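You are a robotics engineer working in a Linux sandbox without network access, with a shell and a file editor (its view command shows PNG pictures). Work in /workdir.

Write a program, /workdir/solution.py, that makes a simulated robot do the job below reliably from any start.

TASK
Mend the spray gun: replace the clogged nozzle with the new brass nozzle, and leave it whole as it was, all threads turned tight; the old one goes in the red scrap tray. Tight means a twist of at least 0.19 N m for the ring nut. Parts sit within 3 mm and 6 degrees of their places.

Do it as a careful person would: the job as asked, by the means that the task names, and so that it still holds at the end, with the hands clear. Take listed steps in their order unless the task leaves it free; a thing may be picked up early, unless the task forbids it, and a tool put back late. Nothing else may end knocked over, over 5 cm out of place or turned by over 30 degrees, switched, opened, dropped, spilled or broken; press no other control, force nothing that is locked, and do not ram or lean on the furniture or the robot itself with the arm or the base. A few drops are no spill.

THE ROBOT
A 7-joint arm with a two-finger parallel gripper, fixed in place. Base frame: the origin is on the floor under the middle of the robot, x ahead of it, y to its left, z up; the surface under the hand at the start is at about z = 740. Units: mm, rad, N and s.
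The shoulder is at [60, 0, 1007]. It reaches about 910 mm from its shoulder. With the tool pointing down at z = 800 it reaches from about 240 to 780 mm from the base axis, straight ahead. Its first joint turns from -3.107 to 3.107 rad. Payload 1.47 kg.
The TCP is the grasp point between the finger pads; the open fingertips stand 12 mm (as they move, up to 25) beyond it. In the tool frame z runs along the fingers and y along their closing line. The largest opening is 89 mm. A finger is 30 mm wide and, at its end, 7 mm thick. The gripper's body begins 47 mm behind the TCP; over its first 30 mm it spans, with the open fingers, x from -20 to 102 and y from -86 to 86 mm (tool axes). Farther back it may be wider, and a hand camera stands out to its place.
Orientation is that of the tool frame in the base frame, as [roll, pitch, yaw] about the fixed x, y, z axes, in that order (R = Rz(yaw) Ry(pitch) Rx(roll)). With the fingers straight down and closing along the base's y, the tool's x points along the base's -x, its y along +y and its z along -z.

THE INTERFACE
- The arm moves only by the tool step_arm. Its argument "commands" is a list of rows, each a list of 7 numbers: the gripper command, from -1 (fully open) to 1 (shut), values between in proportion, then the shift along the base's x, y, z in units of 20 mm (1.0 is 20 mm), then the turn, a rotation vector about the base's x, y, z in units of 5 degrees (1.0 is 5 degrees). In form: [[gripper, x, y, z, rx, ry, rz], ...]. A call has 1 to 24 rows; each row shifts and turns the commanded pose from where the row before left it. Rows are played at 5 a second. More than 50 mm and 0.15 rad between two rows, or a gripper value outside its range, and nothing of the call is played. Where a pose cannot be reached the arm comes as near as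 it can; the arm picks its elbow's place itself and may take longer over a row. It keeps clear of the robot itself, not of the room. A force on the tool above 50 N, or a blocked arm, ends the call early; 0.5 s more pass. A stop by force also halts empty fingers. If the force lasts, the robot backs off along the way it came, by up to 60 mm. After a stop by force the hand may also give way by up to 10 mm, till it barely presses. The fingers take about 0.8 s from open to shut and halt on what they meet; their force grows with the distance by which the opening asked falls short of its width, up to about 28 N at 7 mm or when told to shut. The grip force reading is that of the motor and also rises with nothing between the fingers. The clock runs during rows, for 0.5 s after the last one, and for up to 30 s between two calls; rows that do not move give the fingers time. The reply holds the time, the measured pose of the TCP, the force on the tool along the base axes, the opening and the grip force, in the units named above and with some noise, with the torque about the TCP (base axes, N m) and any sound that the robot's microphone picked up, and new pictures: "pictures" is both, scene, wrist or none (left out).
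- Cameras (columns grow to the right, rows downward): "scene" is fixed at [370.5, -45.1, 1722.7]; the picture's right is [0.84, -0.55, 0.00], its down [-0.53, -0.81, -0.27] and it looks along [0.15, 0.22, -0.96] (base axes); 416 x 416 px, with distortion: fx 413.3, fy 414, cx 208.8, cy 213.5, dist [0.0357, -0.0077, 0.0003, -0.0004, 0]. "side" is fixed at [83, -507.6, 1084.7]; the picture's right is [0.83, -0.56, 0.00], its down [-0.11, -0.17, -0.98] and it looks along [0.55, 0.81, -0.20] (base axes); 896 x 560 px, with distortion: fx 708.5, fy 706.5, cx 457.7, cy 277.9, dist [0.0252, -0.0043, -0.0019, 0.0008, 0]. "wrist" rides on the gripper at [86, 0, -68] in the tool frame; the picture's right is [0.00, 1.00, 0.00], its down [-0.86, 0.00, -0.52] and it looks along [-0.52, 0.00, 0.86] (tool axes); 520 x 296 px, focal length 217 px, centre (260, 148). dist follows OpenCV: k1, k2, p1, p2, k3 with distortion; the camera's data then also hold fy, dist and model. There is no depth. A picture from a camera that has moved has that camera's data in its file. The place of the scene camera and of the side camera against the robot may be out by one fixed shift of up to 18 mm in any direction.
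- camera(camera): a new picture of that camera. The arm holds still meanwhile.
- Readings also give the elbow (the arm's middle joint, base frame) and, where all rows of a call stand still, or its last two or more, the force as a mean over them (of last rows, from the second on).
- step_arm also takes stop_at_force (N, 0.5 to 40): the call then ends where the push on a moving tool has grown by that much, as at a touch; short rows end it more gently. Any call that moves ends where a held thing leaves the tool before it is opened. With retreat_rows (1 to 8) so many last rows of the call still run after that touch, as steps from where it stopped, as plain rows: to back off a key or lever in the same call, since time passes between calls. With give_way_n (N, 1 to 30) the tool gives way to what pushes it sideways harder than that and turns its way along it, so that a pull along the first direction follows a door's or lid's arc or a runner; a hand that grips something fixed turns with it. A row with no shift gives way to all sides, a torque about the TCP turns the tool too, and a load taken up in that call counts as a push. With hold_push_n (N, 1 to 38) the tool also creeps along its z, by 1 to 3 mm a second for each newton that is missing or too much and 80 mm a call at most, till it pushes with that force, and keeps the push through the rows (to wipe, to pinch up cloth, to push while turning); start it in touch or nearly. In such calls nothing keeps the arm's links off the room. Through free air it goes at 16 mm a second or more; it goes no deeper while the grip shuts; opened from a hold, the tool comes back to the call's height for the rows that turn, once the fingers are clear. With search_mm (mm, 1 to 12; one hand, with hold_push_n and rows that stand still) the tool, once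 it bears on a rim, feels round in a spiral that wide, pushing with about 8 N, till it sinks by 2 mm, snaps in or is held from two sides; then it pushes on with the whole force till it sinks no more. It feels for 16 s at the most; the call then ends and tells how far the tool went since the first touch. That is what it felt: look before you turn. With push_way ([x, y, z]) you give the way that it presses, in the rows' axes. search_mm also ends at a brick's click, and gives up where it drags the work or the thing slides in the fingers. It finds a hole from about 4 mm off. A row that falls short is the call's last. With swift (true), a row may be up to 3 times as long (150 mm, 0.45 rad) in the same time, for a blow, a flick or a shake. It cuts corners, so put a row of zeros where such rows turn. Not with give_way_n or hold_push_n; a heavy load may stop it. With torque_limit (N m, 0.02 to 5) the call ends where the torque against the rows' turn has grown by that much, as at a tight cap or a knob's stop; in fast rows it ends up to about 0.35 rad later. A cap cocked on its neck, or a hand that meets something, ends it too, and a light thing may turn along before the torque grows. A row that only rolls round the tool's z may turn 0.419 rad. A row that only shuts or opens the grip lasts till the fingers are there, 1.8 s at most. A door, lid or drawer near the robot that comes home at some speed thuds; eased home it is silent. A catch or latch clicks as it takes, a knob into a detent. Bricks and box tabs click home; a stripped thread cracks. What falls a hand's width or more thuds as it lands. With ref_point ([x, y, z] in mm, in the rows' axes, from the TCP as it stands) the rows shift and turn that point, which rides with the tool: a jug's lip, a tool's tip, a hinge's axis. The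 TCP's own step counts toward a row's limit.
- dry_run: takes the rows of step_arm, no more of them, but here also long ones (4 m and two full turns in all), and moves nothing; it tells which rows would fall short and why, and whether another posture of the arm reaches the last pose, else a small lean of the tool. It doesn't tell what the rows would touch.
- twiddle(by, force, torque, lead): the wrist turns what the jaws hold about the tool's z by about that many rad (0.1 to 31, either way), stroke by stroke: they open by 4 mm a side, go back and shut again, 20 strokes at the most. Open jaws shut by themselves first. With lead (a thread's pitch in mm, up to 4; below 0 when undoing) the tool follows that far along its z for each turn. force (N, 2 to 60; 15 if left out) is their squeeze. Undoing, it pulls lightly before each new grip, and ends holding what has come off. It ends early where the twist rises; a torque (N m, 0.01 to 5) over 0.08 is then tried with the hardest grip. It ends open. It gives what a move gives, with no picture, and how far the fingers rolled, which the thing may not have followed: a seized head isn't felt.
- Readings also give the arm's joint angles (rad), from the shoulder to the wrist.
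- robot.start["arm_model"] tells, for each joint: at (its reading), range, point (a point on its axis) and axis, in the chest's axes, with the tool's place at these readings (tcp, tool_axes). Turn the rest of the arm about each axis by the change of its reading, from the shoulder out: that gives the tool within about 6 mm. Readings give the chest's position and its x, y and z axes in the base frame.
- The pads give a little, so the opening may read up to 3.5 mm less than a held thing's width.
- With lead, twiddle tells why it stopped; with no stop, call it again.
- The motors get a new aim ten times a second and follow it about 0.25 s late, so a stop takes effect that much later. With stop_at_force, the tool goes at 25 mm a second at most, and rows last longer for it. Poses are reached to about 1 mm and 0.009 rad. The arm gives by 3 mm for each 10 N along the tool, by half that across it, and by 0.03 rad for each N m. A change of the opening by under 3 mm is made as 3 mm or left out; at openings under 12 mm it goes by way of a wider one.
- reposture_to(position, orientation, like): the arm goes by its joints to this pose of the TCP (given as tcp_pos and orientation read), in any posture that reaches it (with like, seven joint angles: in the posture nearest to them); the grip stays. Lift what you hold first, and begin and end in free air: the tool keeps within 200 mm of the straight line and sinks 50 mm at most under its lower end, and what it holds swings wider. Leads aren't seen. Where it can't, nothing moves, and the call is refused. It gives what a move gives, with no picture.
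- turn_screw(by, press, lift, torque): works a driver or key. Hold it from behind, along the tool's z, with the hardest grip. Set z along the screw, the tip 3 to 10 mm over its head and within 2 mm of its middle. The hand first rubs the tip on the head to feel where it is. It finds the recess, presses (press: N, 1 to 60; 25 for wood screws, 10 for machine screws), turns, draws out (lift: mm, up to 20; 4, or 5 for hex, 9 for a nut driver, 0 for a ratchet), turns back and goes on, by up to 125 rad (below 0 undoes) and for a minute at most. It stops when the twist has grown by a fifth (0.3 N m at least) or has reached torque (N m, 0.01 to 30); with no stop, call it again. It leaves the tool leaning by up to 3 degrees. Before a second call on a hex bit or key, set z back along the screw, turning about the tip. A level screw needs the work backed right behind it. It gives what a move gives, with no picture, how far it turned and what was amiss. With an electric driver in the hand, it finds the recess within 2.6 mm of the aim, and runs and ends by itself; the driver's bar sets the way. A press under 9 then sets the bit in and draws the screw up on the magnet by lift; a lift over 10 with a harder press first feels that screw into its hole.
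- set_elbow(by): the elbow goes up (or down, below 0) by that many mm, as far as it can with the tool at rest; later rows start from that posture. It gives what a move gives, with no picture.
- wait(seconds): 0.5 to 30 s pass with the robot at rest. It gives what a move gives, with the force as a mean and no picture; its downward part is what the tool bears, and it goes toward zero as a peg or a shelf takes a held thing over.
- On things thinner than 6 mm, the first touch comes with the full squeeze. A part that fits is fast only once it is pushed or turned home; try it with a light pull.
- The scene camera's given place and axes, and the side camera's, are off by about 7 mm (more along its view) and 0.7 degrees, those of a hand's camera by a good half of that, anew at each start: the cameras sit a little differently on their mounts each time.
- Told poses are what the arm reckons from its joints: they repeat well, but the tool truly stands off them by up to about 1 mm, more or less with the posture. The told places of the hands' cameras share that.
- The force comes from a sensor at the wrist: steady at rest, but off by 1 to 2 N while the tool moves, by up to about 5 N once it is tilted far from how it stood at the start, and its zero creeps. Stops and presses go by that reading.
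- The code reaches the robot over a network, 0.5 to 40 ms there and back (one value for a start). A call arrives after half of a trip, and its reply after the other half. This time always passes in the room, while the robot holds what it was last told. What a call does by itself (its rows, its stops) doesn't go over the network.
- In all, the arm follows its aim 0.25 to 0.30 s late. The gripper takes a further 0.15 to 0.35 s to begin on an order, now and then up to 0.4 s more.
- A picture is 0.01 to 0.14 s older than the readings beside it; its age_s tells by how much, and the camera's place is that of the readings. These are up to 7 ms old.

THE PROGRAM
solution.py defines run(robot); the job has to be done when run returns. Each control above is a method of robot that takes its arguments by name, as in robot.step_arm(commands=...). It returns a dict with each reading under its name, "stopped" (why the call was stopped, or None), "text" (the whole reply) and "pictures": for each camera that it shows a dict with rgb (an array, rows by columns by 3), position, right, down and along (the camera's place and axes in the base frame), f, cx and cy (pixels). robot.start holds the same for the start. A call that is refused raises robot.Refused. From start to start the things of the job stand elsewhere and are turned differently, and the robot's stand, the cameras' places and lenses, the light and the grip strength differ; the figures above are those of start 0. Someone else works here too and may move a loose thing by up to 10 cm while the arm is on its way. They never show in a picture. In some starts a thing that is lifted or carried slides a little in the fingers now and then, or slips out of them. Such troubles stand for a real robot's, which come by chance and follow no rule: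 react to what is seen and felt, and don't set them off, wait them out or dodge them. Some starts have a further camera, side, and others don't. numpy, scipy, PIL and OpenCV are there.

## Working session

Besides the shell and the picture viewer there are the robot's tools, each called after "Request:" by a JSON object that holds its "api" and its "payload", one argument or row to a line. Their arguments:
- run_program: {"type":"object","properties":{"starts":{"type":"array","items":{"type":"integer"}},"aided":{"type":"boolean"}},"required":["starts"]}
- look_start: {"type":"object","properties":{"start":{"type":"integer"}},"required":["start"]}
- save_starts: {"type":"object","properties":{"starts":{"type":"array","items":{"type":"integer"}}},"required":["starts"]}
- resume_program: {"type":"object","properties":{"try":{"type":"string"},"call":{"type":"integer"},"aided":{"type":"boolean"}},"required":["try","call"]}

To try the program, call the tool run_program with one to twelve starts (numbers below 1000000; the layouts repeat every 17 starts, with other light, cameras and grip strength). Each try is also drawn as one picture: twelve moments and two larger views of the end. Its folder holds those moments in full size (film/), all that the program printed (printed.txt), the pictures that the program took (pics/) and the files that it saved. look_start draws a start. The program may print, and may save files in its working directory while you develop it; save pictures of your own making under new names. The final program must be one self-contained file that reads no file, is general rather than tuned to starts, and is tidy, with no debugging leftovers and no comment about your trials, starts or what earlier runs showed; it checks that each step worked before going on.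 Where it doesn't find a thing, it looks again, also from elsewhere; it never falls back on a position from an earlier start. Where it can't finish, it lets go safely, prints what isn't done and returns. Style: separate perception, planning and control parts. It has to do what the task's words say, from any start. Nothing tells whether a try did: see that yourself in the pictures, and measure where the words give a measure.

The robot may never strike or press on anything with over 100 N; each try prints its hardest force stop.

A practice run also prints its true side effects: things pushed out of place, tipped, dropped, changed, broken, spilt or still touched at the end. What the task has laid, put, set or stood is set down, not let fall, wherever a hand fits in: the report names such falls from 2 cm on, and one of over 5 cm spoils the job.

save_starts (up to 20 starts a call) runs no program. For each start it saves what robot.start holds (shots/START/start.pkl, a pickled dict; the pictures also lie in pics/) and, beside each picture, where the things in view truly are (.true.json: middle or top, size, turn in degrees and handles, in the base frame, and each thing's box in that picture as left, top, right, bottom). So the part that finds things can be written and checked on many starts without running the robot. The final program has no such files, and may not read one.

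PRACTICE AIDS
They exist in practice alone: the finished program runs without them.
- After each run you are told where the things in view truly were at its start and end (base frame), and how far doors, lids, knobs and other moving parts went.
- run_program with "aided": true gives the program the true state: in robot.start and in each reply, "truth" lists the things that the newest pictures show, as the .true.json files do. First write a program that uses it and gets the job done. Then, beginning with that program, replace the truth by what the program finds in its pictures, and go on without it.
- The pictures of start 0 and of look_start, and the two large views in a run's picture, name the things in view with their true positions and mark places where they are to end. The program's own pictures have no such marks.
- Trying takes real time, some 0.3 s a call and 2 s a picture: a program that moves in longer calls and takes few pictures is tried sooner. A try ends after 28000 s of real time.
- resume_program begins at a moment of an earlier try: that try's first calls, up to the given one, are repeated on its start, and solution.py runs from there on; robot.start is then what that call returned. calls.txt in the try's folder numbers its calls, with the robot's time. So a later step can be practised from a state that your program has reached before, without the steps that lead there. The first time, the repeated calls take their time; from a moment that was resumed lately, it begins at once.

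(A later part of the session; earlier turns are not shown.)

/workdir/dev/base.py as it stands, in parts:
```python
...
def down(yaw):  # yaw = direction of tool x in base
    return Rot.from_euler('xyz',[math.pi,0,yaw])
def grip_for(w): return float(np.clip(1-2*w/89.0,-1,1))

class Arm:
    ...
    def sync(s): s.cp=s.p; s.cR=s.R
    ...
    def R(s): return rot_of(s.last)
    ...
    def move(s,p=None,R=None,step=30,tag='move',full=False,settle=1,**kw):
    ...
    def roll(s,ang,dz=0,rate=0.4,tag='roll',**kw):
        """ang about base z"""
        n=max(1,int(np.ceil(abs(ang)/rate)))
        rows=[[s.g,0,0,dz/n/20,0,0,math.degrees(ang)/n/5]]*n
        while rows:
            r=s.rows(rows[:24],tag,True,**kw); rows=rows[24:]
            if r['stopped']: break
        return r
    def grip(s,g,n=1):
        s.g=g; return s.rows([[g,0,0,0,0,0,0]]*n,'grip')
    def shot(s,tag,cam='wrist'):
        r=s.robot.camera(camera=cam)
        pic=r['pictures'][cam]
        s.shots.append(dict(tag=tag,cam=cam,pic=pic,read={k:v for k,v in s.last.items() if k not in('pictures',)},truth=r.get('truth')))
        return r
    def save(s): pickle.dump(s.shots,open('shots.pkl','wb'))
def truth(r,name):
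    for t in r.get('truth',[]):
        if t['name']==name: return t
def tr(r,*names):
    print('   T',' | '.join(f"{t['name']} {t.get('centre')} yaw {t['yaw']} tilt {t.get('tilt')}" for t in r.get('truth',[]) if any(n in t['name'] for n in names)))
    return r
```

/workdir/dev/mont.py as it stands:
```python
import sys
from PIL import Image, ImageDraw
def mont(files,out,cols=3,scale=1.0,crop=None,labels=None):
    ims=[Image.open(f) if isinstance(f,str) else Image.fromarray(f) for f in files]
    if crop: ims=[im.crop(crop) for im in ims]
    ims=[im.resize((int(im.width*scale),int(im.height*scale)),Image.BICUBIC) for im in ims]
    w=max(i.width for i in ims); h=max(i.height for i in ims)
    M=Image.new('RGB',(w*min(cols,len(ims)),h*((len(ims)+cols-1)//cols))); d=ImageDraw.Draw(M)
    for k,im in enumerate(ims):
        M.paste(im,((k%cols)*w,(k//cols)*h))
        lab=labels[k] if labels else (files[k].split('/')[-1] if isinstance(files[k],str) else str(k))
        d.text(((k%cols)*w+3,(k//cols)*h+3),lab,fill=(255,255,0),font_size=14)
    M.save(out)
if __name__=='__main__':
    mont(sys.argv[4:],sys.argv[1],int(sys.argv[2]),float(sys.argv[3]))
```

Request:
{"api": "run_program", "payload": {
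  "starts": [0],
  "aided": true
}}

```text
start 0: the program ran to its end; ended at 111 s after 84 calls; force stops 0; side effects: gun clogged is still touched; picture: runs/005_start0/film.png
truly, at the start (base frame, mm): plaster spray gun middle [517.0, 159.0, 818.0], turned -79.0 degrees; brass nozzle middle [545.0, 429.0, 758.0], turned 88.0 degrees; air cap middle [510.0, 198.0, 914.0], turned -79.0 degrees; ring nut middle [510.0, 198.0, 893.0], turned -79.0 degrees; clogged nozzle middle [510.0, 198.0, 902.0], turned -79.0 degrees; gun scrap top [587.0, -76.0, 744.0], turned -80.0 degrees
truly, at the end (base frame, mm): plaster spray gun middle [517.0, 159.0, 818.0], turned -79.0 degrees; brass nozzle middle [545.0, 429.0, 758.0], turned 88.0 degrees; air cap middle [379.0, 170.0, 758.0], turned -79.0 degrees; ring nut middle [400.0, 60.0, 751.0], turned -147.0 degrees; clogged nozzle middle [509.0, 198.0, 945.0], turned -80.0 degrees; gun scrap top [587.0, -76.0, 744.0], turned -80.0 degrees; spares board middle [577.0, 365.0, 751.0], turned -85.0 degrees; red scrap tray middle [587.0, -76.0, 752.0], turned -80.0 degrees; spray gun leaflet middle [882.0, 157.0, 873.0], turned -85.0 degrees
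.3] M [-0.04, 0.01, -0.01] w 75.3 0.1 j7 -1.381 
   T plaster spray gun [517.0, 159.0, 818.0] yaw -79.0 tilt 0 | air cap [510.0, 198.0, 914.0] yaw -79.0 tilt 0
grip | 85.3 [509.7, 198.9, 960.2] [3.14, 0.0, 1.757] F [-0.2, -0.1, -0.1] M [0.0, -0.04, 0.0] w 49.9 0.0 j7 -1.381 
move | 87.1 [509.3, 197.8, 927.6] [3.14, 0.0, 1.757] F [0.1, 0.1, 0.0] M [-0.02, 0.01, -0.01] w 49.9 0.1 j7 -1.4 
grip | 89.0 [509.5, 197.8, 927.8] [3.14, 0.0, 1.757] F [0.1, 0.0, 0.1] M [0.0, 0.02, -0.01] w 32.0 27.8 j7 -1.4 
move | 90.7 [509.9, 198.1, 968.2] [3.14, 0.0, 1.757] F [-0.3, 0.1, -0.6] M [-0.02, -0.05, -0.01] w 32.0 27.9 j7 -1.377 
   T air cap [510.0, 199.0, 954.0] yaw -79.0 tilt 0
move | 92.5 [380.0, 169.7, 967.9] [3.14, 0.0, 1.757] F [0.0, 0.1, -0.2] M [-0.02, 0.0, 0.0] w 32.0 28.0 j7 -1.101 
move | 94.6 [379.2, 169.5, 785.3] [3.14, 0.0, 1.757] F [-0.3, 0.1, -0.2] M [0.0, -0.05, -0.01] w 32.0 28.3 j7 -1.283 
move | 96.5 [380.2, 170.9, 771.8] [3.14, 0.0, 1.757] F [-0.7, -0.7, 2.6] M [-0.04, 0.05, 0.0] w 32.0 27.9 j7 -1.328 stopped in row 7: the force on the tool changed by as much as was aske
grip | 97.8 [379.7, 170.0, 771.8] [3.14, 0.0, 1.757] F [0.0, 0.1, 0.0] M [-0.02, -0.01, -0.01] w 55.4 0.0 j7 -1.328 
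move | 99.0 [379.9, 169.6, 831.8] [3.14, 0.0, 1.757] F [-0.2, 0.2, 0.0] M [-0.03, -0.02, -0.01] w 55.4 0.1 j7 -1.187 
   T air cap [379.0, 170.0, 758.0] yaw -79.0 tilt 0
move | 100.8 [379.8, 169.3, 980.4] [3.14, 0.0, 1.757] F [-0.3, 0.0, -0.3] M [0.0, -0.04, 0.0] w 55.4 0.1 j7 -1.108 
move | 103.1 [510.2, 197.1, 960.0] [3.14, 0.005, 2.798] F [-0.3, -0.1, -0.2] M [0.02, -0.05, -0.01] w 55.4 0.0 j7 -2.429 
   T plaster spray gun [517.0, 159.0, 818.0] yaw -79.0 tilt 0 | brass nozzle [545.0, 429.0, 758.0] yaw 88.0 tilt 0 | clogged nozzle [510.0, 198.0, 902.0] yaw -79.0 tilt 0
grip | 104.3 [510.1, 197.1, 960.0] [3.14, 0.005, 2.798] F [-0.2, -0.1, -0.1] M [0.01, -0.03, 0.0] w 40.6 0.0 j7 -2.428 
move | 106.0 [509.8, 197.2, 922.6] [3.14, 0.005, 2.798] F [0.0, 0.0, 0.1] M [0.0, -0.01, 0.0] w 40.6 0.1 j7 -2.452 
grip | 107.4 [509.8, 197.5, 922.8] [3.138, 0.005, 2.798] F [0.3, 1.2, 0.3] M [0.0, 0.01, -0.01] w 21.8 27.6 j7 -2.452 
pull | 108.8 [509.9, 197.4, 925.4] [3.14, 0.005, 2.798] F [0.1, 0.3, -0.7] M [0.0, 0.0, 0.0] w 21.8 28.1 j7 -2.45 
   T clogged nozzle [510.0, 198.0, 904.0] yaw -80.0 tilt 0
move | 110.5 [509.8, 197.2, 966.0] [3.14, 0.005, 2.798] F [0.1, -0.1, -1.0] M [0.02, 0.01, -0.01] w 21.8 28.0 j7 -2.423 
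   T clogged nozzle [509.0, 198.0, 945.0] yaw -80.0 tilt 0
```

```bash
cd /workdir; cat runs/005_start0/printed.txt | cut -c1-220; ls runs/005_start0/pics | grep png | tr '\n' ' '; tail -1 runs/005_start0/calls.txt
```

```text
move | 2.2 [510.3, 197.5, 960.3] [3.142, 0.002, 2.826] F [0.3, 0.2, -0.3] M [-0.02, 0.03, 0.0] w 88.9 0.1 j7 -2.484 
roll | 4.7 [509.7, 197.4, 960.2] [-3.138, 0.002, -1.161] F [0.2, 0.0, 0.4] M [-0.01, 0.03, 0.0] w 88.9 0.2 j7 1.319 
grip | 5.9 [509.5, 197.6, 960.1] [-3.138, 0.002, -1.157] F [-0.2, 0.0, -0.2] M [0.0, -0.03, -0.01] w 67.9 0.1 j7 1.318 
move | 7.6 [510.0, 197.9, 906.7] [3.14, 0.0, -1.157] F [-0.1, -0.1, 0.2] M [0.01, -0.02, 0.01] w 67.9 0.1 j7 1.257 
grip | 9.5 [510.3, 197.8, 906.8] [3.141, 0.002, -1.157] F [-0.2, 0.3, 0.2] M [-0.03, -0.05, 0.01] w 56.2 26.9 j7 1.257 
roll | 11.1 [510.1, 198.5, 907.7] [-3.141, -0.002, 0.846] F [1.9, 2.3, -0.4] M [-0.04, 0.02, -0.04] w 56.2 27.6 j7 -0.581 
roll | 12.6 [509.5, 198.3, 908.8] [3.14, -0.003, 2.843] F [0.0, 0.8, 0.2] M [-0.06, -0.01, 0.0] w 56.2 27.8 j7 -2.522 
   T plaster spray gun [517.0, 159.0, 818.0] yaw -79.0 tilt 0 | air cap [510.0, 198.0, 914.0] yaw -79.0 tilt 0 | ring nut [510.0, 198.0, 895.0] yaw 150.0 tilt 0
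pull | 14.0 [509.5, 198.2, 908.8] [-3.141, -0.003, 2.843] F [2.5, 1.6, -6.3] M [-0.01, -0.08, 0.04] w 56.2 27.4 j7 -2.52 
move | 14.9 [509.5, 198.3, 908.8] [3.14, -0.003, 2.841] F [-0.2, 0.4, -0.8] M [-0.07, 0.0, 0.04] w 56.2 27.1 j7 -2.52 
grip | 16.3 [509.5, 198.3, 908.8] [3.14, -0.003, 2.841] F [0.0, 0.5, -0.2] M [-0.08, -0.01, 0.0] w 65.9 0.1 j7 -2.52 
roll | 18.8 [509.9, 198.0, 909.3] [-3.14, 0.0, -1.16] F [0.0, 0.4, -0.1] M [-0.05, 0.0, -0.01] w 65.9 0.1 j7 1.271 
grip | 20.7 [510.1, 197.6, 909.3] [-3.14, 0.0, -1.16] F [0.0, 0.2, -0.3] M [-0.03, -0.02, 0.0] w 55.4 27.7 j7 1.271 
roll | 22.2 [510.3, 198.5, 910.4] [3.141, -0.005, 0.847] F [1.9, 2.5, 0.1] M [-0.03, -0.01, -0.04] w 55.4 28.2 j7 -0.571 
roll | 23.8 [509.5, 198.2, 911.3] [-3.141, -0.002, 2.844] F [-2.0, 1.5, 0.3] M [-0.02, 0.01, -0.04] w 55.4 27.5 j7 -2.515 
   T plaster spray gun [517.0, 159.0, 818.0] yaw -79.0 tilt 0 | air cap [510.0, 198.0, 914.0] yaw -79.0 tilt 0 | ring nut [510.0, 198.0, 897.0] yaw 19.0 tilt 0
pull | 25.2 [509.5, 198.2, 911.3] [-3.141, -0.003, 2.844] F [-1.3, 2.5, -4.2] M [0.03, -0.02, 0.04] w 55.4 28.3 j7 -2.515 
move | 26.1 [509.5, 198.2, 911.2] [-3.141, -0.003, 2.844] F [-3.0, 1.8, -0.3] M [-0.01, 0.01, 0.04] w 55.4 27.1 j7 -2.515 
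grip | 27.3 [509.9, 197.6, 910.7] [-3.141, -0.002, 2.844] F [-0.1, 0.3, -0.4] M [-0.05, -0.02, 0.0] w 66.3 0.0 j7 -2.517 
roll | 29.8 [509.5, 197.2, 911.0] [3.14, -0.002, -1.159] F [-0.1, 0.1, -0.1] M [-0.03, -0.03, 0.0] w 66.3 0.0 j7 1.293 
grip | 31.7 [510.0, 197.5, 911.2] [3.14, -0.002, -1.159] F [0.2, 0.3, 0.0] M [-0.05, 0.02, 0.0] w 55.4 28.0 j7 1.292 
roll | 33.2 [510.1, 198.4, 912.1] [3.14, -0.005, 0.85] F [1.8, 1.9, -0.2] M [-0.03, 0.01, -0.04] w 55.4 27.2 j7 -0.572 
roll | 34.8 [509.5, 198.2, 913.2] [3.14, -0.003, 2.845] F [-2.4, 1.2, 0.6] M [0.0, -0.03, 0.02] w 55.4 27.6 j7 -2.524 
   T plaster spray gun [517.0, 159.0, 818.0] yaw -79.0 tilt 0 | air cap [510.0, 198.0, 914.0] yaw -79.0 tilt 0 | ring nut [510.0, 198.0, 899.0] yaw -112.0 tilt 0
pull | 36.1 [509.5, 198.1, 913.2] [3.14, -0.003, 2.843] F [-0.4, 3.0, -5.9] M [0.03, -0.08, 0.04] w 55.4 27.9 j7 -2.522 
move | 37.1 [509.5, 198.1, 913.2] [3.14, -0.003, 2.843] F [-3.0, 1.8, -0.5] M [-0.04, 0.0, 0.03] w 55.4 27.9 j7 -2.522 
grip | 38.2 [510.5, 197.8, 913.1] [3.14, -0.003, 2.843] F [-0.1, 0.1, -0.1] M [-0.02, -0.01, -0.01] w 65.9 0.1 j7 -2.525 
roll | 40.8 [510.3, 197.4, 912.7] [-3.138, 0.0, -1.163] F [-0.3, 0.0, 0.0] M [-0.01, -0.05, 0.0] w 65.9 0.0 j7 1.295 
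grip | 42.5 [510.1, 198.0, 912.8] [-3.138, 0.0, -1.157] F [-0.1, 0.0, -0.2] M [0.0, -0.03, -0.01] w 56.2 27.9 j7 1.295 
roll | 44.0 [510.0, 198.3, 913.8] [-3.138, -0.004, 0.85] F [2.0, 2.2, -0.4] M [-0.05, -0.03, -0.04] w 56.2 28.0 j7 -0.569 
roll | 45.6 [509.5, 198.3, 914.6] [-3.14, -0.001, 2.845] F [0.2, 0.2, 0.0] M [-0.05, -0.01, 0.02] w 56.2 27.9 j7 -2.513 
   T plaster spray gun [517.0, 159.0, 818.0] yaw -79.0 tilt 0 | air cap [510.0, 198.0, 914.0] yaw -79.0 tilt 0 | ring nut [510.0, 198.0, 901.0] yaw 118.0 tilt 0
pull | 46.9 [509.5, 198.2, 914.6] [-3.14, -0.002, 2.843] F [2.5, 1.2, -6.7] M [0.0, -0.08, 0.03] w 56.2 28.1 j7 -2.512 
move | 47.9 [509.5, 198.3, 914.6] [-3.14, -0.002, 2.843] F [-0.2, 0.2, -0.9] M [-0.07, -0.02, 0.04] w 56.2 27.1 j7 -2.512 
grip | 48.8 [509.6, 198.3, 914.7] [-3.14, -0.002, 2.843] F [-0.1, 0.1, -0.5] M [-0.02, -0.02, 0.0] w 65.9 0.1 j7 -2.512 
roll | 51.4 [509.6, 197.5, 914.5] [3.138, -0.002, -1.161] F [0.4, 0.2, -0.5] M [-0.04, 0.04, 0.0] w 65.9 0.1 j7 1.319 
grip | 53.3 [510.1, 197.9, 914.9] [3.14, -0.002, -1.159] F [0.0, 0.2, -0.2] M [-0.02, -0.03, 0.0] w 55.0 27.3 j7 1.319 
roll | 54.8 [510.0, 198.4, 916.2] [3.14, -0.004, 0.848] F [2.2, 2.2, -0.2] M [-0.04, 0.01, -0.04] w 55.0 27.4 j7 -0.56 
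roll | 56.4 [509.9, 198.1, 916.9] [3.14, 0.0, 2.843] F [0.3, 0.4, 0.4] M [-0.03, -0.03, 0.03] w 55.0 27.1 j7 -2.519 
   T plaster spray gun [517.0, 159.0, 818.0] yaw -79.0 tilt 0 | air cap [510.0, 198.0, 914.0] yaw -79.0 tilt 0 | ring nut [510.0, 198.0, 903.0] yaw -14.0 tilt 0
pull | 57.7 [509.9, 198.1, 916.9] [3.14, 0.0, 2.842] F [2.6, 1.3, -6.7] M [0.01, -0.07, 0.04] w 55.0 27.1 j7 -2.515 
move | 58.7 [509.9, 198.1, 916.9] [3.14, 0.0, 2.842] F [-0.3, 0.1, -0.6] M [-0.03, -0.03, 0.04] w 55.0 27.7 j7 -2.517 
grip | 59.8 [509.9, 198.1, 917.0] [3.14, 0.0, 2.842] F [-0.1, 0.2, 0.0] M [-0.04, -0.02, 0.0] w 65.9 0.1 j7 -2.517 
roll | 62.5 [510.0, 198.0, 916.5] [-3.138, 0.002, -1.157] F [0.0, 0.1, -0.1] M [-0.01, 0.01, 0.01] w 65.9 0.0 j7 1.323 
grip | 64.4 [510.3, 197.8, 916.8] [-3.138, 0.0, -1.157] F [0.0, 0.1, 0.0] M [-0.02, -0.03, 0.01] w 55.8 27.1 j7 1.321 
roll | 66.0 [509.8, 197.9, 917.7] [-3.138, -0.002, 0.848] F [1.3, 1.1, 0.0] M [0.01, 0.0, 0.0] w 55.8 27.5 j7 -0.557 
roll | 67.5 [509.5, 198.0, 918.5] [-3.14, -0.002, 2.845] F [0.4, 0.3, -0.1] M [-0.01, 0.0, -0.01] w 55.8 27.1 j7 -2.512 
   T plaster spray gun [517.0, 159.0, 818.0] yaw -79.0 tilt 0 | air cap [510.0, 198.0, 914.0] yaw -79.0 tilt 0 | ring nut [509.0, 198.0, 905.0] yaw -144.0 tilt 0
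pull | 68.9 [509.6, 197.9, 921.9] [-3.14, -0.002, 2.843] F [0.1, 0.0, -0.7] M [-0.02, 0.01, -0.01] w 55.8 27.3 j7 -2.506 
move | 70.8 [510.0, 197.6, 967.4] [-3.14, -0.002, 2.843] F [0.0, -0.1, -0.7] M [0.0, -0.01, 0.0] w 55.8 27.0 j7 -2.475 
roll | 71.6 [509.9, 197.6, 967.1] [-3.14, -0.002, 2.745] F [0.0, 0.2, -0.6] M [-0.03, 0.01, -0.01] w 55.8 27.2 j7 -2.379 
   T air cap [510.0, 198.0, 914.0] yaw -79.0 tilt 0 | ring nut [510.0, 198.0, 953.0] yaw -150.0 tilt 0
move | 73.5 [399.5, 60.2, 966.8] [-3.138, -0.002, 2.747] F [0.2, 0.0, -0.7] M [0.0, 0.03, -0.01] w 55.8 27.6 j7 -2.271 
move | 75.7 [400.5, 59.5, 775.4] [-3.14, 0.0, 2.747] F [-0.2, 0.1, -0.5] M [-0.02, -0.03, -0.01] w 55.4 26.3 j7 -2.583 
move | 77.3 [400.6, 59.5, 764.8] [-3.14, -0.002, 2.747] F [0.1, -0.3, 0.6] M [-0.02, 0.02, 0.0] w 55.0 26.4 j7 -2.669 stopped in row 6: the force on the tool changed by as much as was aske
   TEXT: stopped in row 6: the force on the tool changed by as much as was asked; the commanded pose now lies on the row's line, as far along as the tool got
grip | 78.7 [400.6, 59.5, 764.8] [-3.14, -0.002, 2.747] F [0.2, 0.1, 0.1] M [-0.02, 0.04, -0.01] w 75.3 0.1 j7 -2.669 
move | 79.8 [399.9, 59.8, 825.2] [-3.14, 0.0, 2.747] F [0.0, 0.3, -0.3] M [-0.06, 0.01, -0.01] w 75.3 0.1 j7 -2.354 
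   T ring nut [400.0, 60.0, 751.0] yaw -147.0 tilt 0
move | 81.8 [399.4, 60.4, 980.7] [-3.14, -0.002, 2.747] F [0.1, 0.1, -0.2] M [-0.02, 0.01, -0.01] w 75.3 0.0 j7 -2.271 
move | 84.2 [509.6, 199.0, 960.1] [3.14, 0.0, 1.757] F [0.1, 0.2, -0.3] M [-0.04, 0.01, -0.01] w 75.3 0.1 j7 -1.381 
   T plaster spray gun [517.0, 159.0, 818.0] yaw -79.0 tilt 0 | air cap [510.0, 198.0, 914.0] yaw -79.0 tilt 0
grip | 85.3 [509.7, 198.9, 960.2] [3.14, 0.0, 1.757] F [-0.2, -0.1, -0.1] M [0.0, -0.04, 0.0] w 49.9 0.0 j7 -1.381 
move | 87.1 [509.3, 197.8, 927.6] [3.14, 0.0, 1.757] F [0.1, 0.1, 0.0] M [-0.02, 0.01, -0.01] w 49.9 0.1 j7 -1.4 
grip | 89.0 [509.5, 197.8, 927.8] [3.14, 0.0, 1.757] F [0.1, 0.0, 0.1] M [0.0, 0.02, -0.01] w 32.0 27.8 j7 -1.4 
move | 90.7 [509.9, 198.1, 968.2] [3.14, 0.0, 1.757] F [-0.3, 0.1, -0.6] M [-0.02, -0.05, -0.01] w 32.0 27.9 j7 -1.377 
   T air cap [510.0, 199.0, 954.0] yaw -79.0 tilt 0
move | 92.5 [380.0, 169.7, 967.9] [3.14, 0.0, 1.757] F [0.0, 0.1, -0.2] M [-0.02, 0.0, 0.0] w 32.0 28.0 j7 -1.101 
move | 94.6 [379.2, 169.5, 785.3] [3.14, 0.0, 1.757] F [-0.3, 0.1, -0.2] M [0.0, -0.05, -0.01] w 32.0 28.3 j7 -1.283 
move | 96.5 [380.2, 170.9, 771.8] [3.14, 0.0, 1.757] F [-0.7, -0.7, 2.6] M [-0.04, 0.05, 0.0] w 32.0 27.9 j7 -1.328 stopped in row 7: the force on the tool changed by as much as was aske
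grip | 97.8 [379.7, 170.0, 771.8] [3.14, 0.0, 1.757] F [0.0, 0.1, 0.0] M [-0.02, -0.01, -0.01] w 55.4 0.0 j7 -1.328 
move | 99.0 [379.9, 169.6, 831.8] [3.14, 0.0, 1.757] F [-0.2, 0.2, 0.0] M [-0.03, -0.02, -0.01] w 55.4 0.1 j7 -1.187 
   T air cap [379.0, 170.0, 758.0] yaw -79.0 tilt 0
move | 100.8 [379.8, 169.3, 980.4] [3.14, 0.0, 1.757] F [-0.3, 0.0, -0.3] M [0.0, -0.04, 0.0] w 55.4 0.1 j7 -1.108 
move | 103.1 [510.2, 197.1, 960.0] [3.14, 0.005, 2.798] F [-0.3, -0.1, -0.2] M [0.02, -0.05, -0.01] w 55.4 0.0 j7 -2.429 
   T plaster spray gun [517.0, 159.0, 818.0] yaw -79.0 tilt 0 | brass nozzle [545.0, 429.0, 758.0] yaw 88.0 tilt 0 | clogged nozzle [510.0, 198.0, 902.0] yaw -79.0 tilt 0
grip | 104.3 [510.1, 197.1, 960.0] [3.14, 0.005, 2.798] F [-0.2, -0.1, -0.1] M [0.01, -0.03, 0.0] w 40.6 0.0 j7 -2.428 
move | 106.0 [509.8, 197.2, 922.6] [3.14, 0.005, 2.798] F [0.0, 0.0, 0.1] M [0.0, -0.01, 0.0] w 40.6 0.1 j7 -2.452 
grip | 107.4 [509.8, 197.5, 922.8] [3.138, 0.005, 2.798] F [0.3, 1.2, 0.3] M [0.0, 0.01, -0.01] w 21.8 27.6 j7 -2.452 
pull | 108.8 [509.9, 197.4, 925.4] [3.14, 0.005, 2.798] F [0.1, 0.3, -0.7] M [0.0, 0.0, 0.0] w 21.8 28.1 j7 -2.45 
   T clogged nozzle [510.0, 198.0, 904.0] yaw -80.0 tilt 0
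move | 110.5 [509.8, 197.2, 966.0] [3.14, 0.005, 2.798] F [0.1, -0.1, -1.0] M [0.02, 0.01, -0.01] w 21.8 28.0 j7 -2.423 
   T clogged nozzle [509.0, 198.0, 945.0] yaw -80.0 tilt 0
000_scene.png 000_side.png 000_wrist.png 010_wrist.png 020_wrist.png 030_wrist.png 039_wrist.png 049_wrist.png 059_wrist.png 064_wrist.png 071_wrist.png 075_wrist.png 081_wrist.png 088_wrist.png 092_wrist.png 093_side.png 099_wrist.png 101_side.png 102_wrist.png 84 110.5 s camera
```

```bash
cd /workdir && cat > dev/e5.py <<'EOF'
def run(robot):
    a=Arm(robot)
    try: go(a,robot)
    finally: a.save()
def go(a,robot):
    a.g=1; a.last=robot.step_arm(commands=[[1,0,0,0,0,0,0]]); a.sync()
    Y=down(math.radians(160))
    a.move([510,198,990],Y); a.shot('empty')
    a.move([587,-76,990],Y); a.move([587,-76,830]); a.shot('tray')
    a.move([587,-76,790]); a.move([587,-76,760],step=3,stop_at_force=3)
    a.grip(grip_for(36)); a.move(a.cp+[0,0,70]); tr(a.shot('intray'),'clog')
    a.move([587,-76,990]); 
    a.move([545,429,990],down(math.radians(180))); a.move([545,429,830]); a.shot('new')
    a.move([545,429,779],step=10); a.grip(1); a.move([545,429,990]); tr(a.shot('newheld'),'brass')
    a.move([510,198,990]); a.move([510,198,942]); tr(a.shot('over'),'brass')
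    a.move([510,198,915],step=2,stop_at_force=4); tr(a.shot('in'),'brass')
    a.move(a.cp-[0,0,4],step=1); tr(a.shot('in'),'brass')
    a.move(a.cp+[0,0,4],step=1)
    a.grip(grip_for(50)); a.move([510,198,960]); tr(a.shot('newin'),'brass')
    Y=down(math.radians(101))
    a.move([380,170,980],Y); a.move([380,170,820]); r=tr(a.shot('cap'),'cap')
    c=truth(r,'air cap')['centre']
    a.move([c[0],c[1],772],step=10); a.grip(1); a.move([380,170,980]); a.move([510,198,980]); a.move([510,198,955]); tr(a.shot('capover'),'cap')
    a.move([510,198,920],step=2,stop_at_force=4); tr(a.shot('capon'),'cap')
    a.grip(grip_for(75)); a.move([510,198,980]); tr(a.shot('capon'),'cap')
    Y=down(math.radians(160))
    a.move([400,60,980],Y); a.move([400,60,820]); r=tr(a.shot('ring'),'ring')
    c=truth(r,'ring nut')['centre']
    a.move([c[0],c[1],764.5],step=10); a.grip(1); a.move([400,60,980]); a.move([510,198,980]); a.move([510,198,962]); tr(a.shot('ringover'),'ring')
    a.move([510,198,905],step=3,stop_at_force=4); tr(a.shot('ringon'),'ring')
    for k in range(9):
        r=a.roll(-4.0,dz=-4/2/math.pi*3,torque_limit=0.15)
        tr(a.shot('r'),'ring','cap')
        if r['stopped']: break
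        a.grip(grip_for(66)); a.roll(4.0); a.grip(1)
    for k in range(8):
        r=a.roll(-0.03)
        if abs(r['moment'][2])>0.3: break
    tr(a.shot('r'),'ring','cap','plaster')
    a.grip(grip_for(75)); a.move([510,198,980]); tr(a.shot('end'),'ring','cap','brass','plaster')
EOF
cat dev/base.py dev/e5.py > solution.py
```

```text
(no output)
```

Request:
{"api": "resume_program", "payload": {
  "try": "runs/005_start0",
  "call": 82,
  "aided": true
}}

```text
start 0: the program ran to its end; ended at 265 s after 112 calls; force stops 0; side effects: none; picture: runs/006_start0/film.png
truly, at the start (base frame, mm): plaster spray gun middle [517.0, 159.0, 818.0], turned -79.0 degrees; brass nozzle middle [545.0, 429.0, 758.0], turned 88.0 degrees; air cap middle [510.0, 198.0, 914.0], turned -79.0 degrees; ring nut middle [510.0, 198.0, 893.0], turned -79.0 degrees; clogged nozzle middle [510.0, 198.0, 902.0], turned -79.0 degrees; gun scrap top [587.0, -76.0, 744.0], turned -80.0 degrees
truly, at the end (base frame, mm): plaster spray gun middle [517.0, 159.0, 818.0], turned -79.0 degrees; brass nozzle middle [690.0, 127.0, 751.0], turned 66.0 degrees; air cap middle [510.0, 198.0, 914.0], turned 86.0 degrees; ring nut middle [510.0, 198.0, 900.0], turned -59.0 degrees; clogged nozzle middle [587.0, -75.0, 762.0], turned -80.0 degrees; gun scrap top [587.0, -76.0, 744.0], turned -80.0 degrees; spares board middle [580.0, 373.0, 751.0], turned -84.0 degrees; red scrap tray middle [587.0, -76.0, 752.0], turned -80.0 degrees; spray gun leaflet middle [882.0, 157.0, 873.0], turned -85.0 degrees
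.213] F [-0.2, 0.2, -0.1] M [-0.04, -0.03, -0.01] w 65.9 0.1 j7 1.639 
roll | 246.7 [509.6, 198.8, 921.9] [-3.138, 0.0, 2.791] F [-0.4, 0.1, 0.4] M [-0.01, -0.05, -0.01] w 65.9 0.0 j7 -2.337 
grip | 248.6 [509.5, 198.5, 922.1] [-3.137, 0.0, 2.793] F [-0.3, 0.1, 0.3] M [-0.01, -0.04, -0.01] w 55.4 28.4 j7 -2.337 
roll | 251.2 [510.1, 197.5, 920.2] [-3.135, -0.002, -1.216] F [1.8, -1.2, 0.3] M [-0.04, -0.04, -0.01] w 55.4 28.0 j7 1.644 
   T air cap [510.0, 198.0, 914.0] yaw 86.0 tilt 0 | ring nut [510.0, 198.0, 900.0] yaw -45.0 tilt 0
grip | 252.3 [509.2, 198.2, 920.2] [-3.135, -0.002, -1.208] F [-0.4, 0.3, 0.3] M [-0.04, -0.06, -0.01] w 65.9 0.0 j7 1.637 
roll | 254.9 [509.1, 198.5, 919.7] [-3.14, -0.002, 2.793] F [-0.6, 0.3, 0.6] M [-0.06, -0.08, -0.01] w 65.9 0.0 j7 -2.34 
grip | 256.6 [509.2, 198.6, 920.0] [-3.14, -0.002, 2.793] F [-0.5, 0.4, 0.4] M [-0.07, -0.07, 0.0] w 55.4 28.0 j7 -2.339 
roll | 257.3 [509.2, 198.6, 920.0] [-3.14, -0.002, 2.759] F [-0.3, 0.6, 0.1] M [-0.08, -0.05, 0.04] w 55.4 27.3 j7 -2.307 
roll | 258.1 [509.2, 198.6, 919.9] [-3.139, -0.002, 2.73] F [-0.3, 0.6, 0.0] M [-0.08, -0.06, 0.03] w 55.4 27.6 j7 -2.278 
roll | 258.8 [509.2, 198.6, 919.9] [-3.14, -0.002, 2.702] F [-0.2, 0.5, 0.4] M [-0.06, -0.03, 0.03] w 55.4 27.7 j7 -2.25 
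roll | 259.6 [509.2, 198.7, 919.9] [-3.14, -0.002, 2.669] F [-0.4, 0.4, 0.4] M [-0.05, -0.07, 0.04] w 55.4 27.9 j7 -2.217 
roll | 260.3 [509.2, 198.7, 919.9] [-3.14, -0.002, 2.642] F [-0.4, 0.7, 0.1] M [-0.09, -0.06, 0.03] w 55.4 27.6 j7 -2.192 
roll | 261.0 [509.3, 198.7, 919.9] [-3.14, -0.002, 2.613] F [-0.1, 0.5, 0.2] M [-0.06, -0.02, 0.03] w 55.4 27.6 j7 -2.162 
roll | 261.8 [509.3, 198.7, 919.9] [-3.14, -0.001, 2.585] F [-0.2, 0.6, 0.2] M [-0.07, -0.05, 0.03] w 55.4 27.4 j7 -2.133 
roll | 262.5 [509.3, 198.7, 919.9] [-3.14, -0.002, 2.55] F [-0.2, 0.2, 0.5] M [-0.03, -0.06, 0.02] w 55.4 28.0 j7 -2.1 
   T plaster spray gun [517.0, 159.0, 818.0] yaw -79.0 tilt 0 | air cap [510.0, 198.0, 914.0] yaw 86.0 tilt 0 | ring nut [510.0, 198.0, 900.0] yaw -59.0 tilt 0
grip | 263.9 [509.3, 198.7, 919.8] [-3.14, -0.002, 2.55] F [-0.3, 0.1, 0.4] M [-0.03, -0.05, 0.0] w 75.3 0.1 j7 -2.1 
move | 265.1 [509.6, 197.7, 979.5] [-3.14, -0.002, 2.55] F [0.1, 0.4, 0.1] M [-0.06, 0.02, -0.01] w 75.3 0.0 j7 -2.119 
   T plaster spray gun [517.0, 159.0, 818.0] yaw -79.0 tilt 0 | brass nozzle [690.0, 127.0, 751.0] yaw 66.0 tilt 90 | air cap [510.0, 198.0, 914.0] yaw 86.0 tilt 0 | ring nut [510.0, 198.0, 900.0] yaw -59.0 tilt 0
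```

```bash
cd /workdir; cat runs/006_start0/printed.txt | grep -v -E "^(move|grip).* $" | head -40| cut -c1-200; ls runs/006_start0/pics | grep png | tr '\n' ' '; tail -1 runs/006_start0/calls.txt
```

```text
move | 119.5 [587.9, -75.8, 782.5] [-3.14, -0.002, 2.789] F [0.1, -0.2, 0.2] M [0.0, -0.02, -0.01] w 21.8 28.1 j7 -3.061 stopped in row 4: the force on the tool changed by as much as was aske
   T clogged nozzle [587.0, -75.0, 762.0] yaw -80.0 tilt 0
   T brass nozzle [542.0, 430.0, 961.0] yaw 84.0 tilt 7
   T brass nozzle [507.0, 198.0, 914.0] yaw 84.0 tilt 7
move | 140.6 [509.5, 197.6, 943.7] [-3.14, -0.002, -3.138] F [0.9, 0.0, 1.1] M [-0.03, -0.05, -0.01] w 21.8 27.8 j7 -2.726 stopped in row 3: the force on the tool changed by as much as was aske
   T brass nozzle [507.0, 199.0, 914.0] yaw 84.0 tilt 7
   T brass nozzle [508.0, 199.0, 914.0] yaw 84.0 tilt 7
   T brass nozzle [690.0, 127.0, 751.0] yaw 66.0 tilt 90
   T air cap [390.0, 230.0, 758.0] yaw -79.0 tilt 0
   T air cap [508.0, 202.0, 941.0] yaw -79.0 tilt 0
move | 163.3 [509.7, 198.1, 927.4] [3.136, 0.002, 1.763] F [-0.4, 0.0, 0.4] M [-0.02, -0.03, -0.02] w 32.0 27.8 j7 -1.332 stopped in row 17: the force on the tool changed by as much as was ask
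   T air cap [509.0, 203.0, 914.0] yaw -79.0 tilt 0
   T air cap [509.0, 203.0, 914.0] yaw -79.0 tilt 0
   T ring nut [400.0, 60.0, 751.0] yaw -147.0 tilt 0
   T ring nut [510.0, 198.0, 948.0] yaw -147.0 tilt 0
move | 181.8 [509.3, 198.5, 938.2] [-3.136, 0.004, 2.792] F [0.1, 0.1, 0.4] M [-0.03, -0.01, -0.02] w 55.4 27.7 j7 -2.367 stopped in row 10: the force on the tool changed by as much as was ask
   T ring nut [511.0, 198.0, 925.0] yaw -147.0 tilt 0
roll | 184.4 [509.0, 198.1, 935.7] [-3.14, 0.002, -1.209] F [-0.1, 0.1, -0.9] M [-0.02, 0.0, -0.02] w 54.2 25.7 j7 1.614 
   T air cap [510.0, 200.0, 914.0] yaw -81.0 tilt 0 | ring nut [508.0, 200.0, 922.0] yaw -11.0 tilt 0
roll | 188.1 [509.4, 198.4, 935.8] [-3.136, 0.003, 2.791] F [0.1, 0.1, 0.0] M [-0.01, 0.01, -0.02] w 65.5 0.0 j7 -2.358 
roll | 192.6 [509.9, 199.3, 936.9] [-3.129, 0.001, -1.21] F [0.8, 1.6, 4.5] M [0.02, -0.08, -0.01] w 55.0 27.8 j7 1.623 
   T air cap [509.0, 201.0, 914.0] yaw 52.0 tilt 0 | ring nut [510.0, 200.0, 911.0] yaw 121.0 tilt 10
roll | 196.7 [508.8, 198.3, 933.7] [-3.138, 0.002, 2.793] F [-0.1, 0.2, -0.1] M [-0.03, -0.02, -0.01] w 65.5 0.1 j7 -2.356 
roll | 201.0 [509.2, 198.2, 933.7] [-3.14, 0.0, -1.213] F [-1.3, -0.3, 3.1] M [0.0, -0.02, 0.0] w 55.8 27.6 j7 1.63 
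   T air cap [509.0, 198.0, 914.0] yaw -163.0 tilt 0 | ring nut [509.0, 199.0, 911.0] yaw -108.0 tilt 8
roll | 204.7 [509.6, 198.3, 932.0] [-3.138, 0.002, 2.791] F [0.0, -0.1, 0.3] M [0.01, 0.0, -0.01] w 65.5 0.0 j7 -2.349 
roll | 209.1 [509.9, 197.9, 932.2] [-3.14, 0.0, -1.213] F [-0.3, -0.7, 4.7] M [-0.06, 0.05, 0.0] w 55.4 27.9 j7 1.632 
   T air cap [510.0, 198.0, 914.0] yaw -32.0 tilt 0 | ring nut [510.0, 198.0, 911.0] yaw 22.0 tilt 8
roll | 213.2 [508.8, 198.5, 929.9] [-3.142, 0.0, 2.795] F [-0.3, 0.3, -0.1] M [-0.04, -0.04, -0.02] w 65.9 0.1 j7 -2.353 
roll | 217.6 [509.7, 198.7, 930.4] [-3.133, 0.0, -1.211] F [-1.1, -0.2, 5.1] M [-0.08, 0.02, 0.02] w 56.9 27.8 j7 1.635 
   T air cap [509.0, 200.0, 914.0] yaw 100.0 tilt 0 | ring nut [509.0, 200.0, 911.0] yaw 152.0 tilt 7
roll | 221.8 [508.8, 198.2, 928.2] [-3.14, 0.0, 2.796] F [0.0, 0.3, 0.0] M [-0.05, 0.01, -0.02] w 65.5 0.0 j7 -2.351 
roll | 226.1 [509.4, 198.2, 928.5] [-3.135, 0.0, -1.216] F [0.3, 0.2, 4.6] M [-0.04, -0.01, -0.01] w 55.8 27.2 j7 1.641 
   T air cap [510.0, 198.0, 914.0] yaw -127.0 tilt 0 | ring nut [510.0, 198.0, 911.0] yaw -77.0 tilt 7
roll | 230.2 [509.1, 198.8, 926.3] [-3.138, 0.0, 2.792] F [-0.4, 0.3, 0.0] M [-0.04, -0.05, -0.02] w 65.5 0.0 j7 -2.344 
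roll | 234.7 [509.2, 198.4, 923.9] [-3.138, 0.0, -1.209] F [-0.4, 0.3, -0.1] M [-0.06, -0.04, -0.01] w 55.0 26.9 j7 1.635 
   T air cap [509.0, 199.0, 914.0] yaw 67.0 tilt 1 | ring nut [509.0, 199.0, 909.0] yaw 53.0 tilt 4
roll | 238.4 [509.5, 198.5, 923.9] [-3.133, -0.001, 2.796] F [-0.5, 0.2, 0.3] M [-0.04, -0.06, -0.01] w 65.9 0.1 j7 -2.342 
roll | 242.8 [509.9, 197.6, 922.6] [-3.133, 0.0, -1.213] F [2.3, -1.0, 0.1] M [-0.04, -0.02, 0.01] w 56.2 27.2 j7 1.637 
   T air cap [510.0, 198.0, 914.0] yaw 86.0 tilt 0 | ring nut [510.0, 198.0, 902.0] yaw -175.0 tilt 0
104_wrist.png 108_wrist.png 114_wrist.png 119_wrist.png 124_wrist.png 127_wrist.png 129_wrist.png 131_wrist.png 136_wrist.png 139_wrist.png 146_wrist.png 149_wrist.png 152_wrist.png 155_wrist.png 162_wrist.png 165_wrist.png 167_wrist.png 173_wrist.png 178_wrist.png 184_wrist.png 190_wrist.png 195_wrist.png 201_wrist.png 207_wrist.png 212_wrist.png 225_wrist.png 228_wrist.png 194 265.1 s camera
```

```bash
cd /workdir && python3 dev/mont.py /tmp/a.png 3 1.0 runs/006_start0/pics/{104,108,119,124,127,136,139,146,152,155,162,167}_wrist.png; grep -n -A8 "T clogged" runs/006_start0/printed.txt | cut -c1-170 | head -12; grep SOUND runs/006_start0/printed.txt
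```

```text
8:   T clogged nozzle [587.0, -75.0, 762.0] yaw -80.0 tilt 0
9-move | 124.3 [586.5, -75.9, 990.4] [-3.14, 0.0, 2.789] F [-0.1, 0.0, 0.0] M [0.0, -0.02, -0.01] w 35.9 0.0 j7 -2.964 
10-move | 128.6 [544.3, 429.0, 989.7] [3.14, -0.002, -3.141] F [0.0, -0.1, 0.1] M [0.0, -0.01, -0.01] w 35.9 0.1 j7 -2.377 
11-move | 130.6 [544.1, 428.9, 829.3] [-3.141, -0.002, -3.141] F [0.0, 0.0, -0.3] M [-0.01, -0.01, -0.01] w 35.5 0.1 j7 -2.372 
12-move | 132.5 [545.5, 430.1, 787.2] [3.141, 0.007, 3.138] F [-2.6, -1.5, 11.1] M [-0.31, -0.09, -0.06] w 36.3 1.9 j7 -2.356 
13-grip | 133.7 [546.8, 430.1, 787.9] [3.142, 0.009, -3.14] F [-0.5, -1.7, 11.3] M [-0.16, -0.07, -0.04] w 21.8 28.3 j7 -2.363 
14-move | 136.0 [544.1, 428.8, 990.5] [-3.14, -0.002, -3.136] F [0.0, 0.0, -0.9] M [-0.01, 0.0, -0.01] w 21.8 27.8 j7 -2.375 
15-   T brass nozzle [542.0, 430.0, 961.0] yaw 84.0 tilt 7
16-move | 138.4 [508.7, 197.7, 990.6] [-3.14, -0.002, -3.138] F [-0.1, 0.1, -0.7] M [-0.02, -0.01, -0.02] w 21.8 27.7 j7 -2.728 
```

View /tmp/a.png

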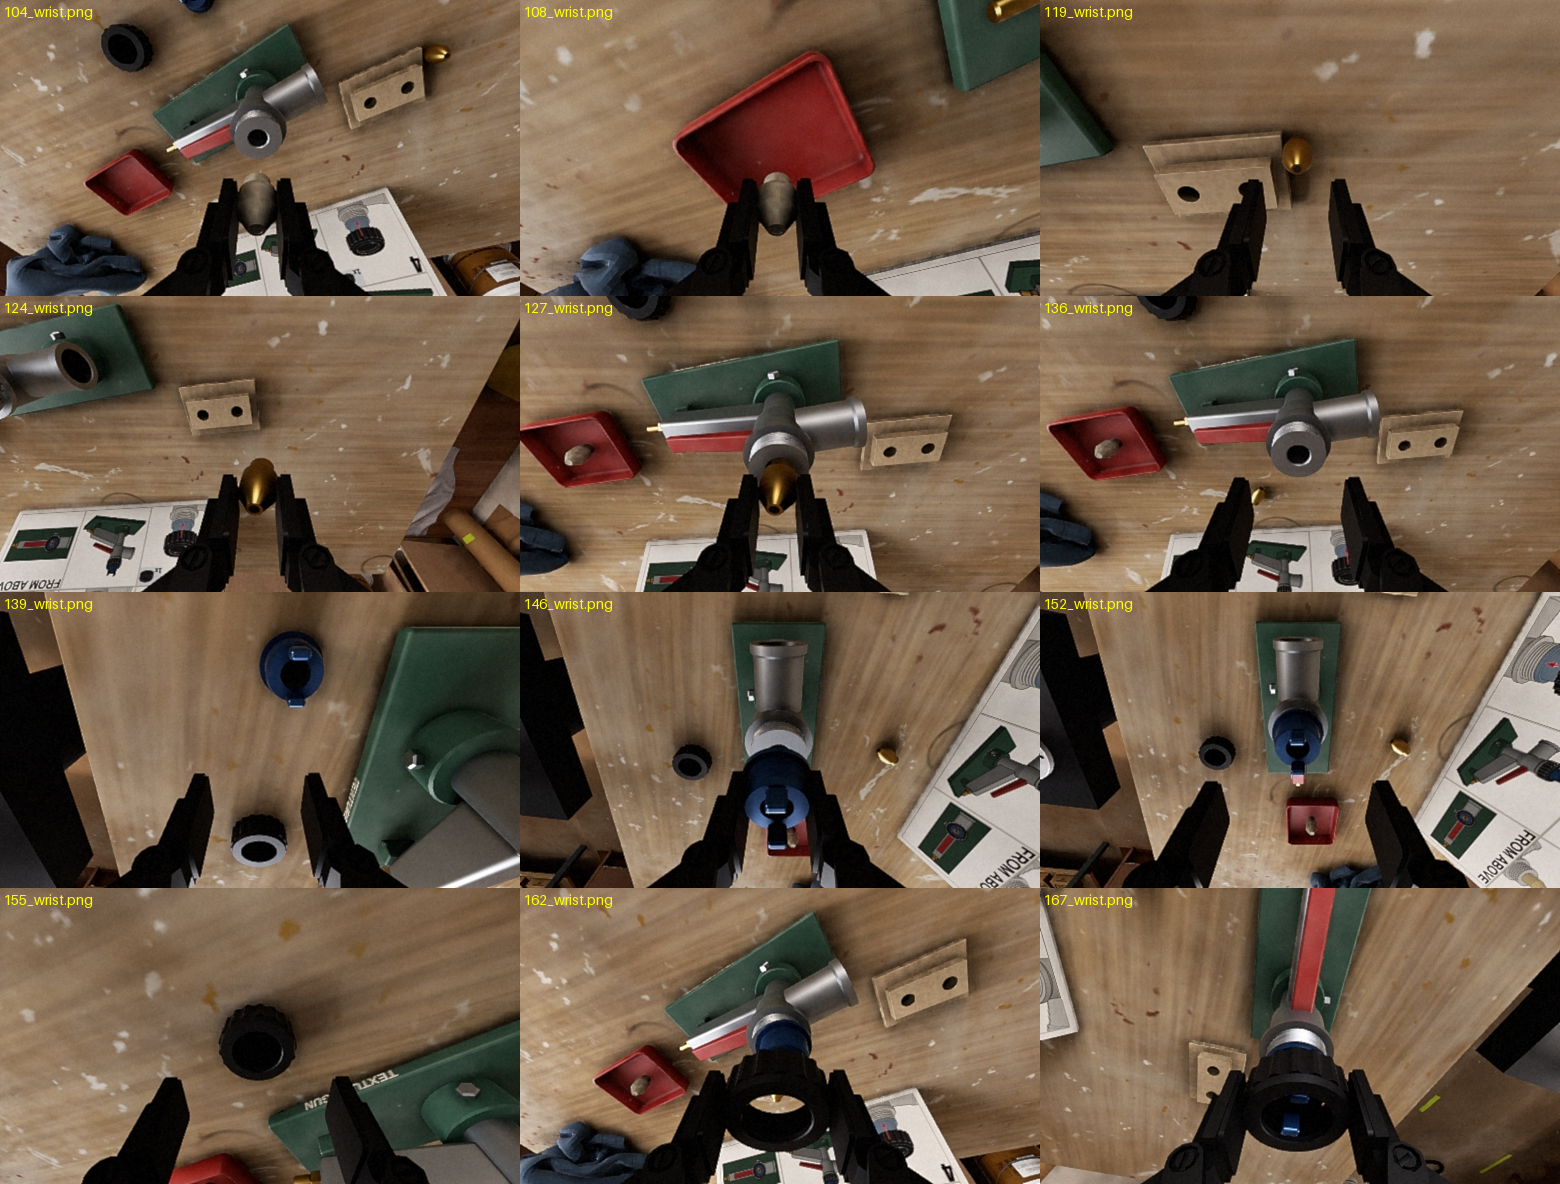

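```bash
cd /workdir && cat >> dev/base.py <<'EOF'
SH=np.array([60.,0.])
def az(p): return math.atan2(p[1]-SH[1],p[0]-SH[0])
def u(a): return np.array([math.cos(a),math.sin(a)])
def wrap(a): return (a+math.pi)%(2*math.pi)-math.pi
def tool(yaw,tilt=0): return down(yaw)*Rot.from_rotvec([0,tilt,0])
def yaw_of(R):
    y=R.as_matrix()[:,1]; return math.atan2(y[0],-y[1])
def tilt_of(R):
    M=R.as_matrix(); return math.atan2(M[:2,2]@u(yaw_of(R)),-M[2,2])
def goto(a,p,roll,tilt=0,step=40,tag='goto'):
    p=np.array(p,float); p0=a.cp.copy()
    r0=wrap(yaw_of(a.cR)-az(p0)); j7=a.last['joint angles'][6]
    r0+=2*math.pi*round((-j7-r0)/(2*math.pi)); t0=tilt_of(a.cR)
    y0=az(p0)+r0; y1=az(p)+roll
    n=max(1,int(np.ceil(max(np.linalg.norm(p-p0)/step,math.hypot(y1-y0,tilt-t0)/0.14))))
    rows=[]; R=a.cR
    for k in range(1,n+1):
        Rk=tool(y0+(y1-y0)*k/n,t0+(tilt-t0)*k/n)
        rows.append([a.g,*((p-p0)/n/20),*(np.degrees((Rk*R.inv()).as_rotvec())/5)]); R=Rk
    rows.append([a.g,0,0,0,0,0,0])
    while rows:
        r=a.rows(rows[:24],tag); rows=rows[24:]
        if r['stopped']: break
    print('   err',np.round(a.p-p,1),round((a.R*tool(y1,tilt).inv()).magnitude(),3),r['joint angles'])
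    return r
EOF
cat > dev/e6.py <<'EOF'
def run(robot):
    a=Arm(robot)
    try: go(a,robot)
    finally: a.save()
def go(a,robot):
    H=np.array(truth(robot.start,'ring nut')['centre'])[:2]
    N=np.array(truth(robot.start,'brass nozzle')['centre'])[:2]
    A=az(H); r=min(np.linalg.norm(H-SH)-50,520)
    s=-np.sign(a.last['joint angles'][6])
    for k,(off,roll,tilt) in enumerate([(80,2.3,20),(0,1.2,-10),(0,0,25),(0,-1.2,-10),(-80,-2.3,20)]):
        p=SH+r*u(A)+s*off*u(A+math.pi/2)
        goto(a,[*p,1070],s*roll,math.radians(tilt)); a.shot('survey')
    goto(a,[*(SH+min(np.linalg.norm(H-SH),600)*u(A)),1000],-s*2.0)
    for roll in (-2.0,-0.4,1.2):
        goto(a,[*H,960],s*roll); a.shot('head')
    rn=min(np.linalg.norm(N-SH),670)
    goto(a,[*(SH+rn*u(az(N))),965],s*1.2); a.shot('nozhigh')
    rn=min(np.linalg.norm(N-SH),705)
    for roll in (1.57,0):
        goto(a,[*(SH+rn*u(az(N))),850 if roll else 850],roll); a.shot('noz')
    a.shot('scene','scene')
EOF
cat dev/base.py dev/e6.py > solution.py
```

```text
(no output)
```

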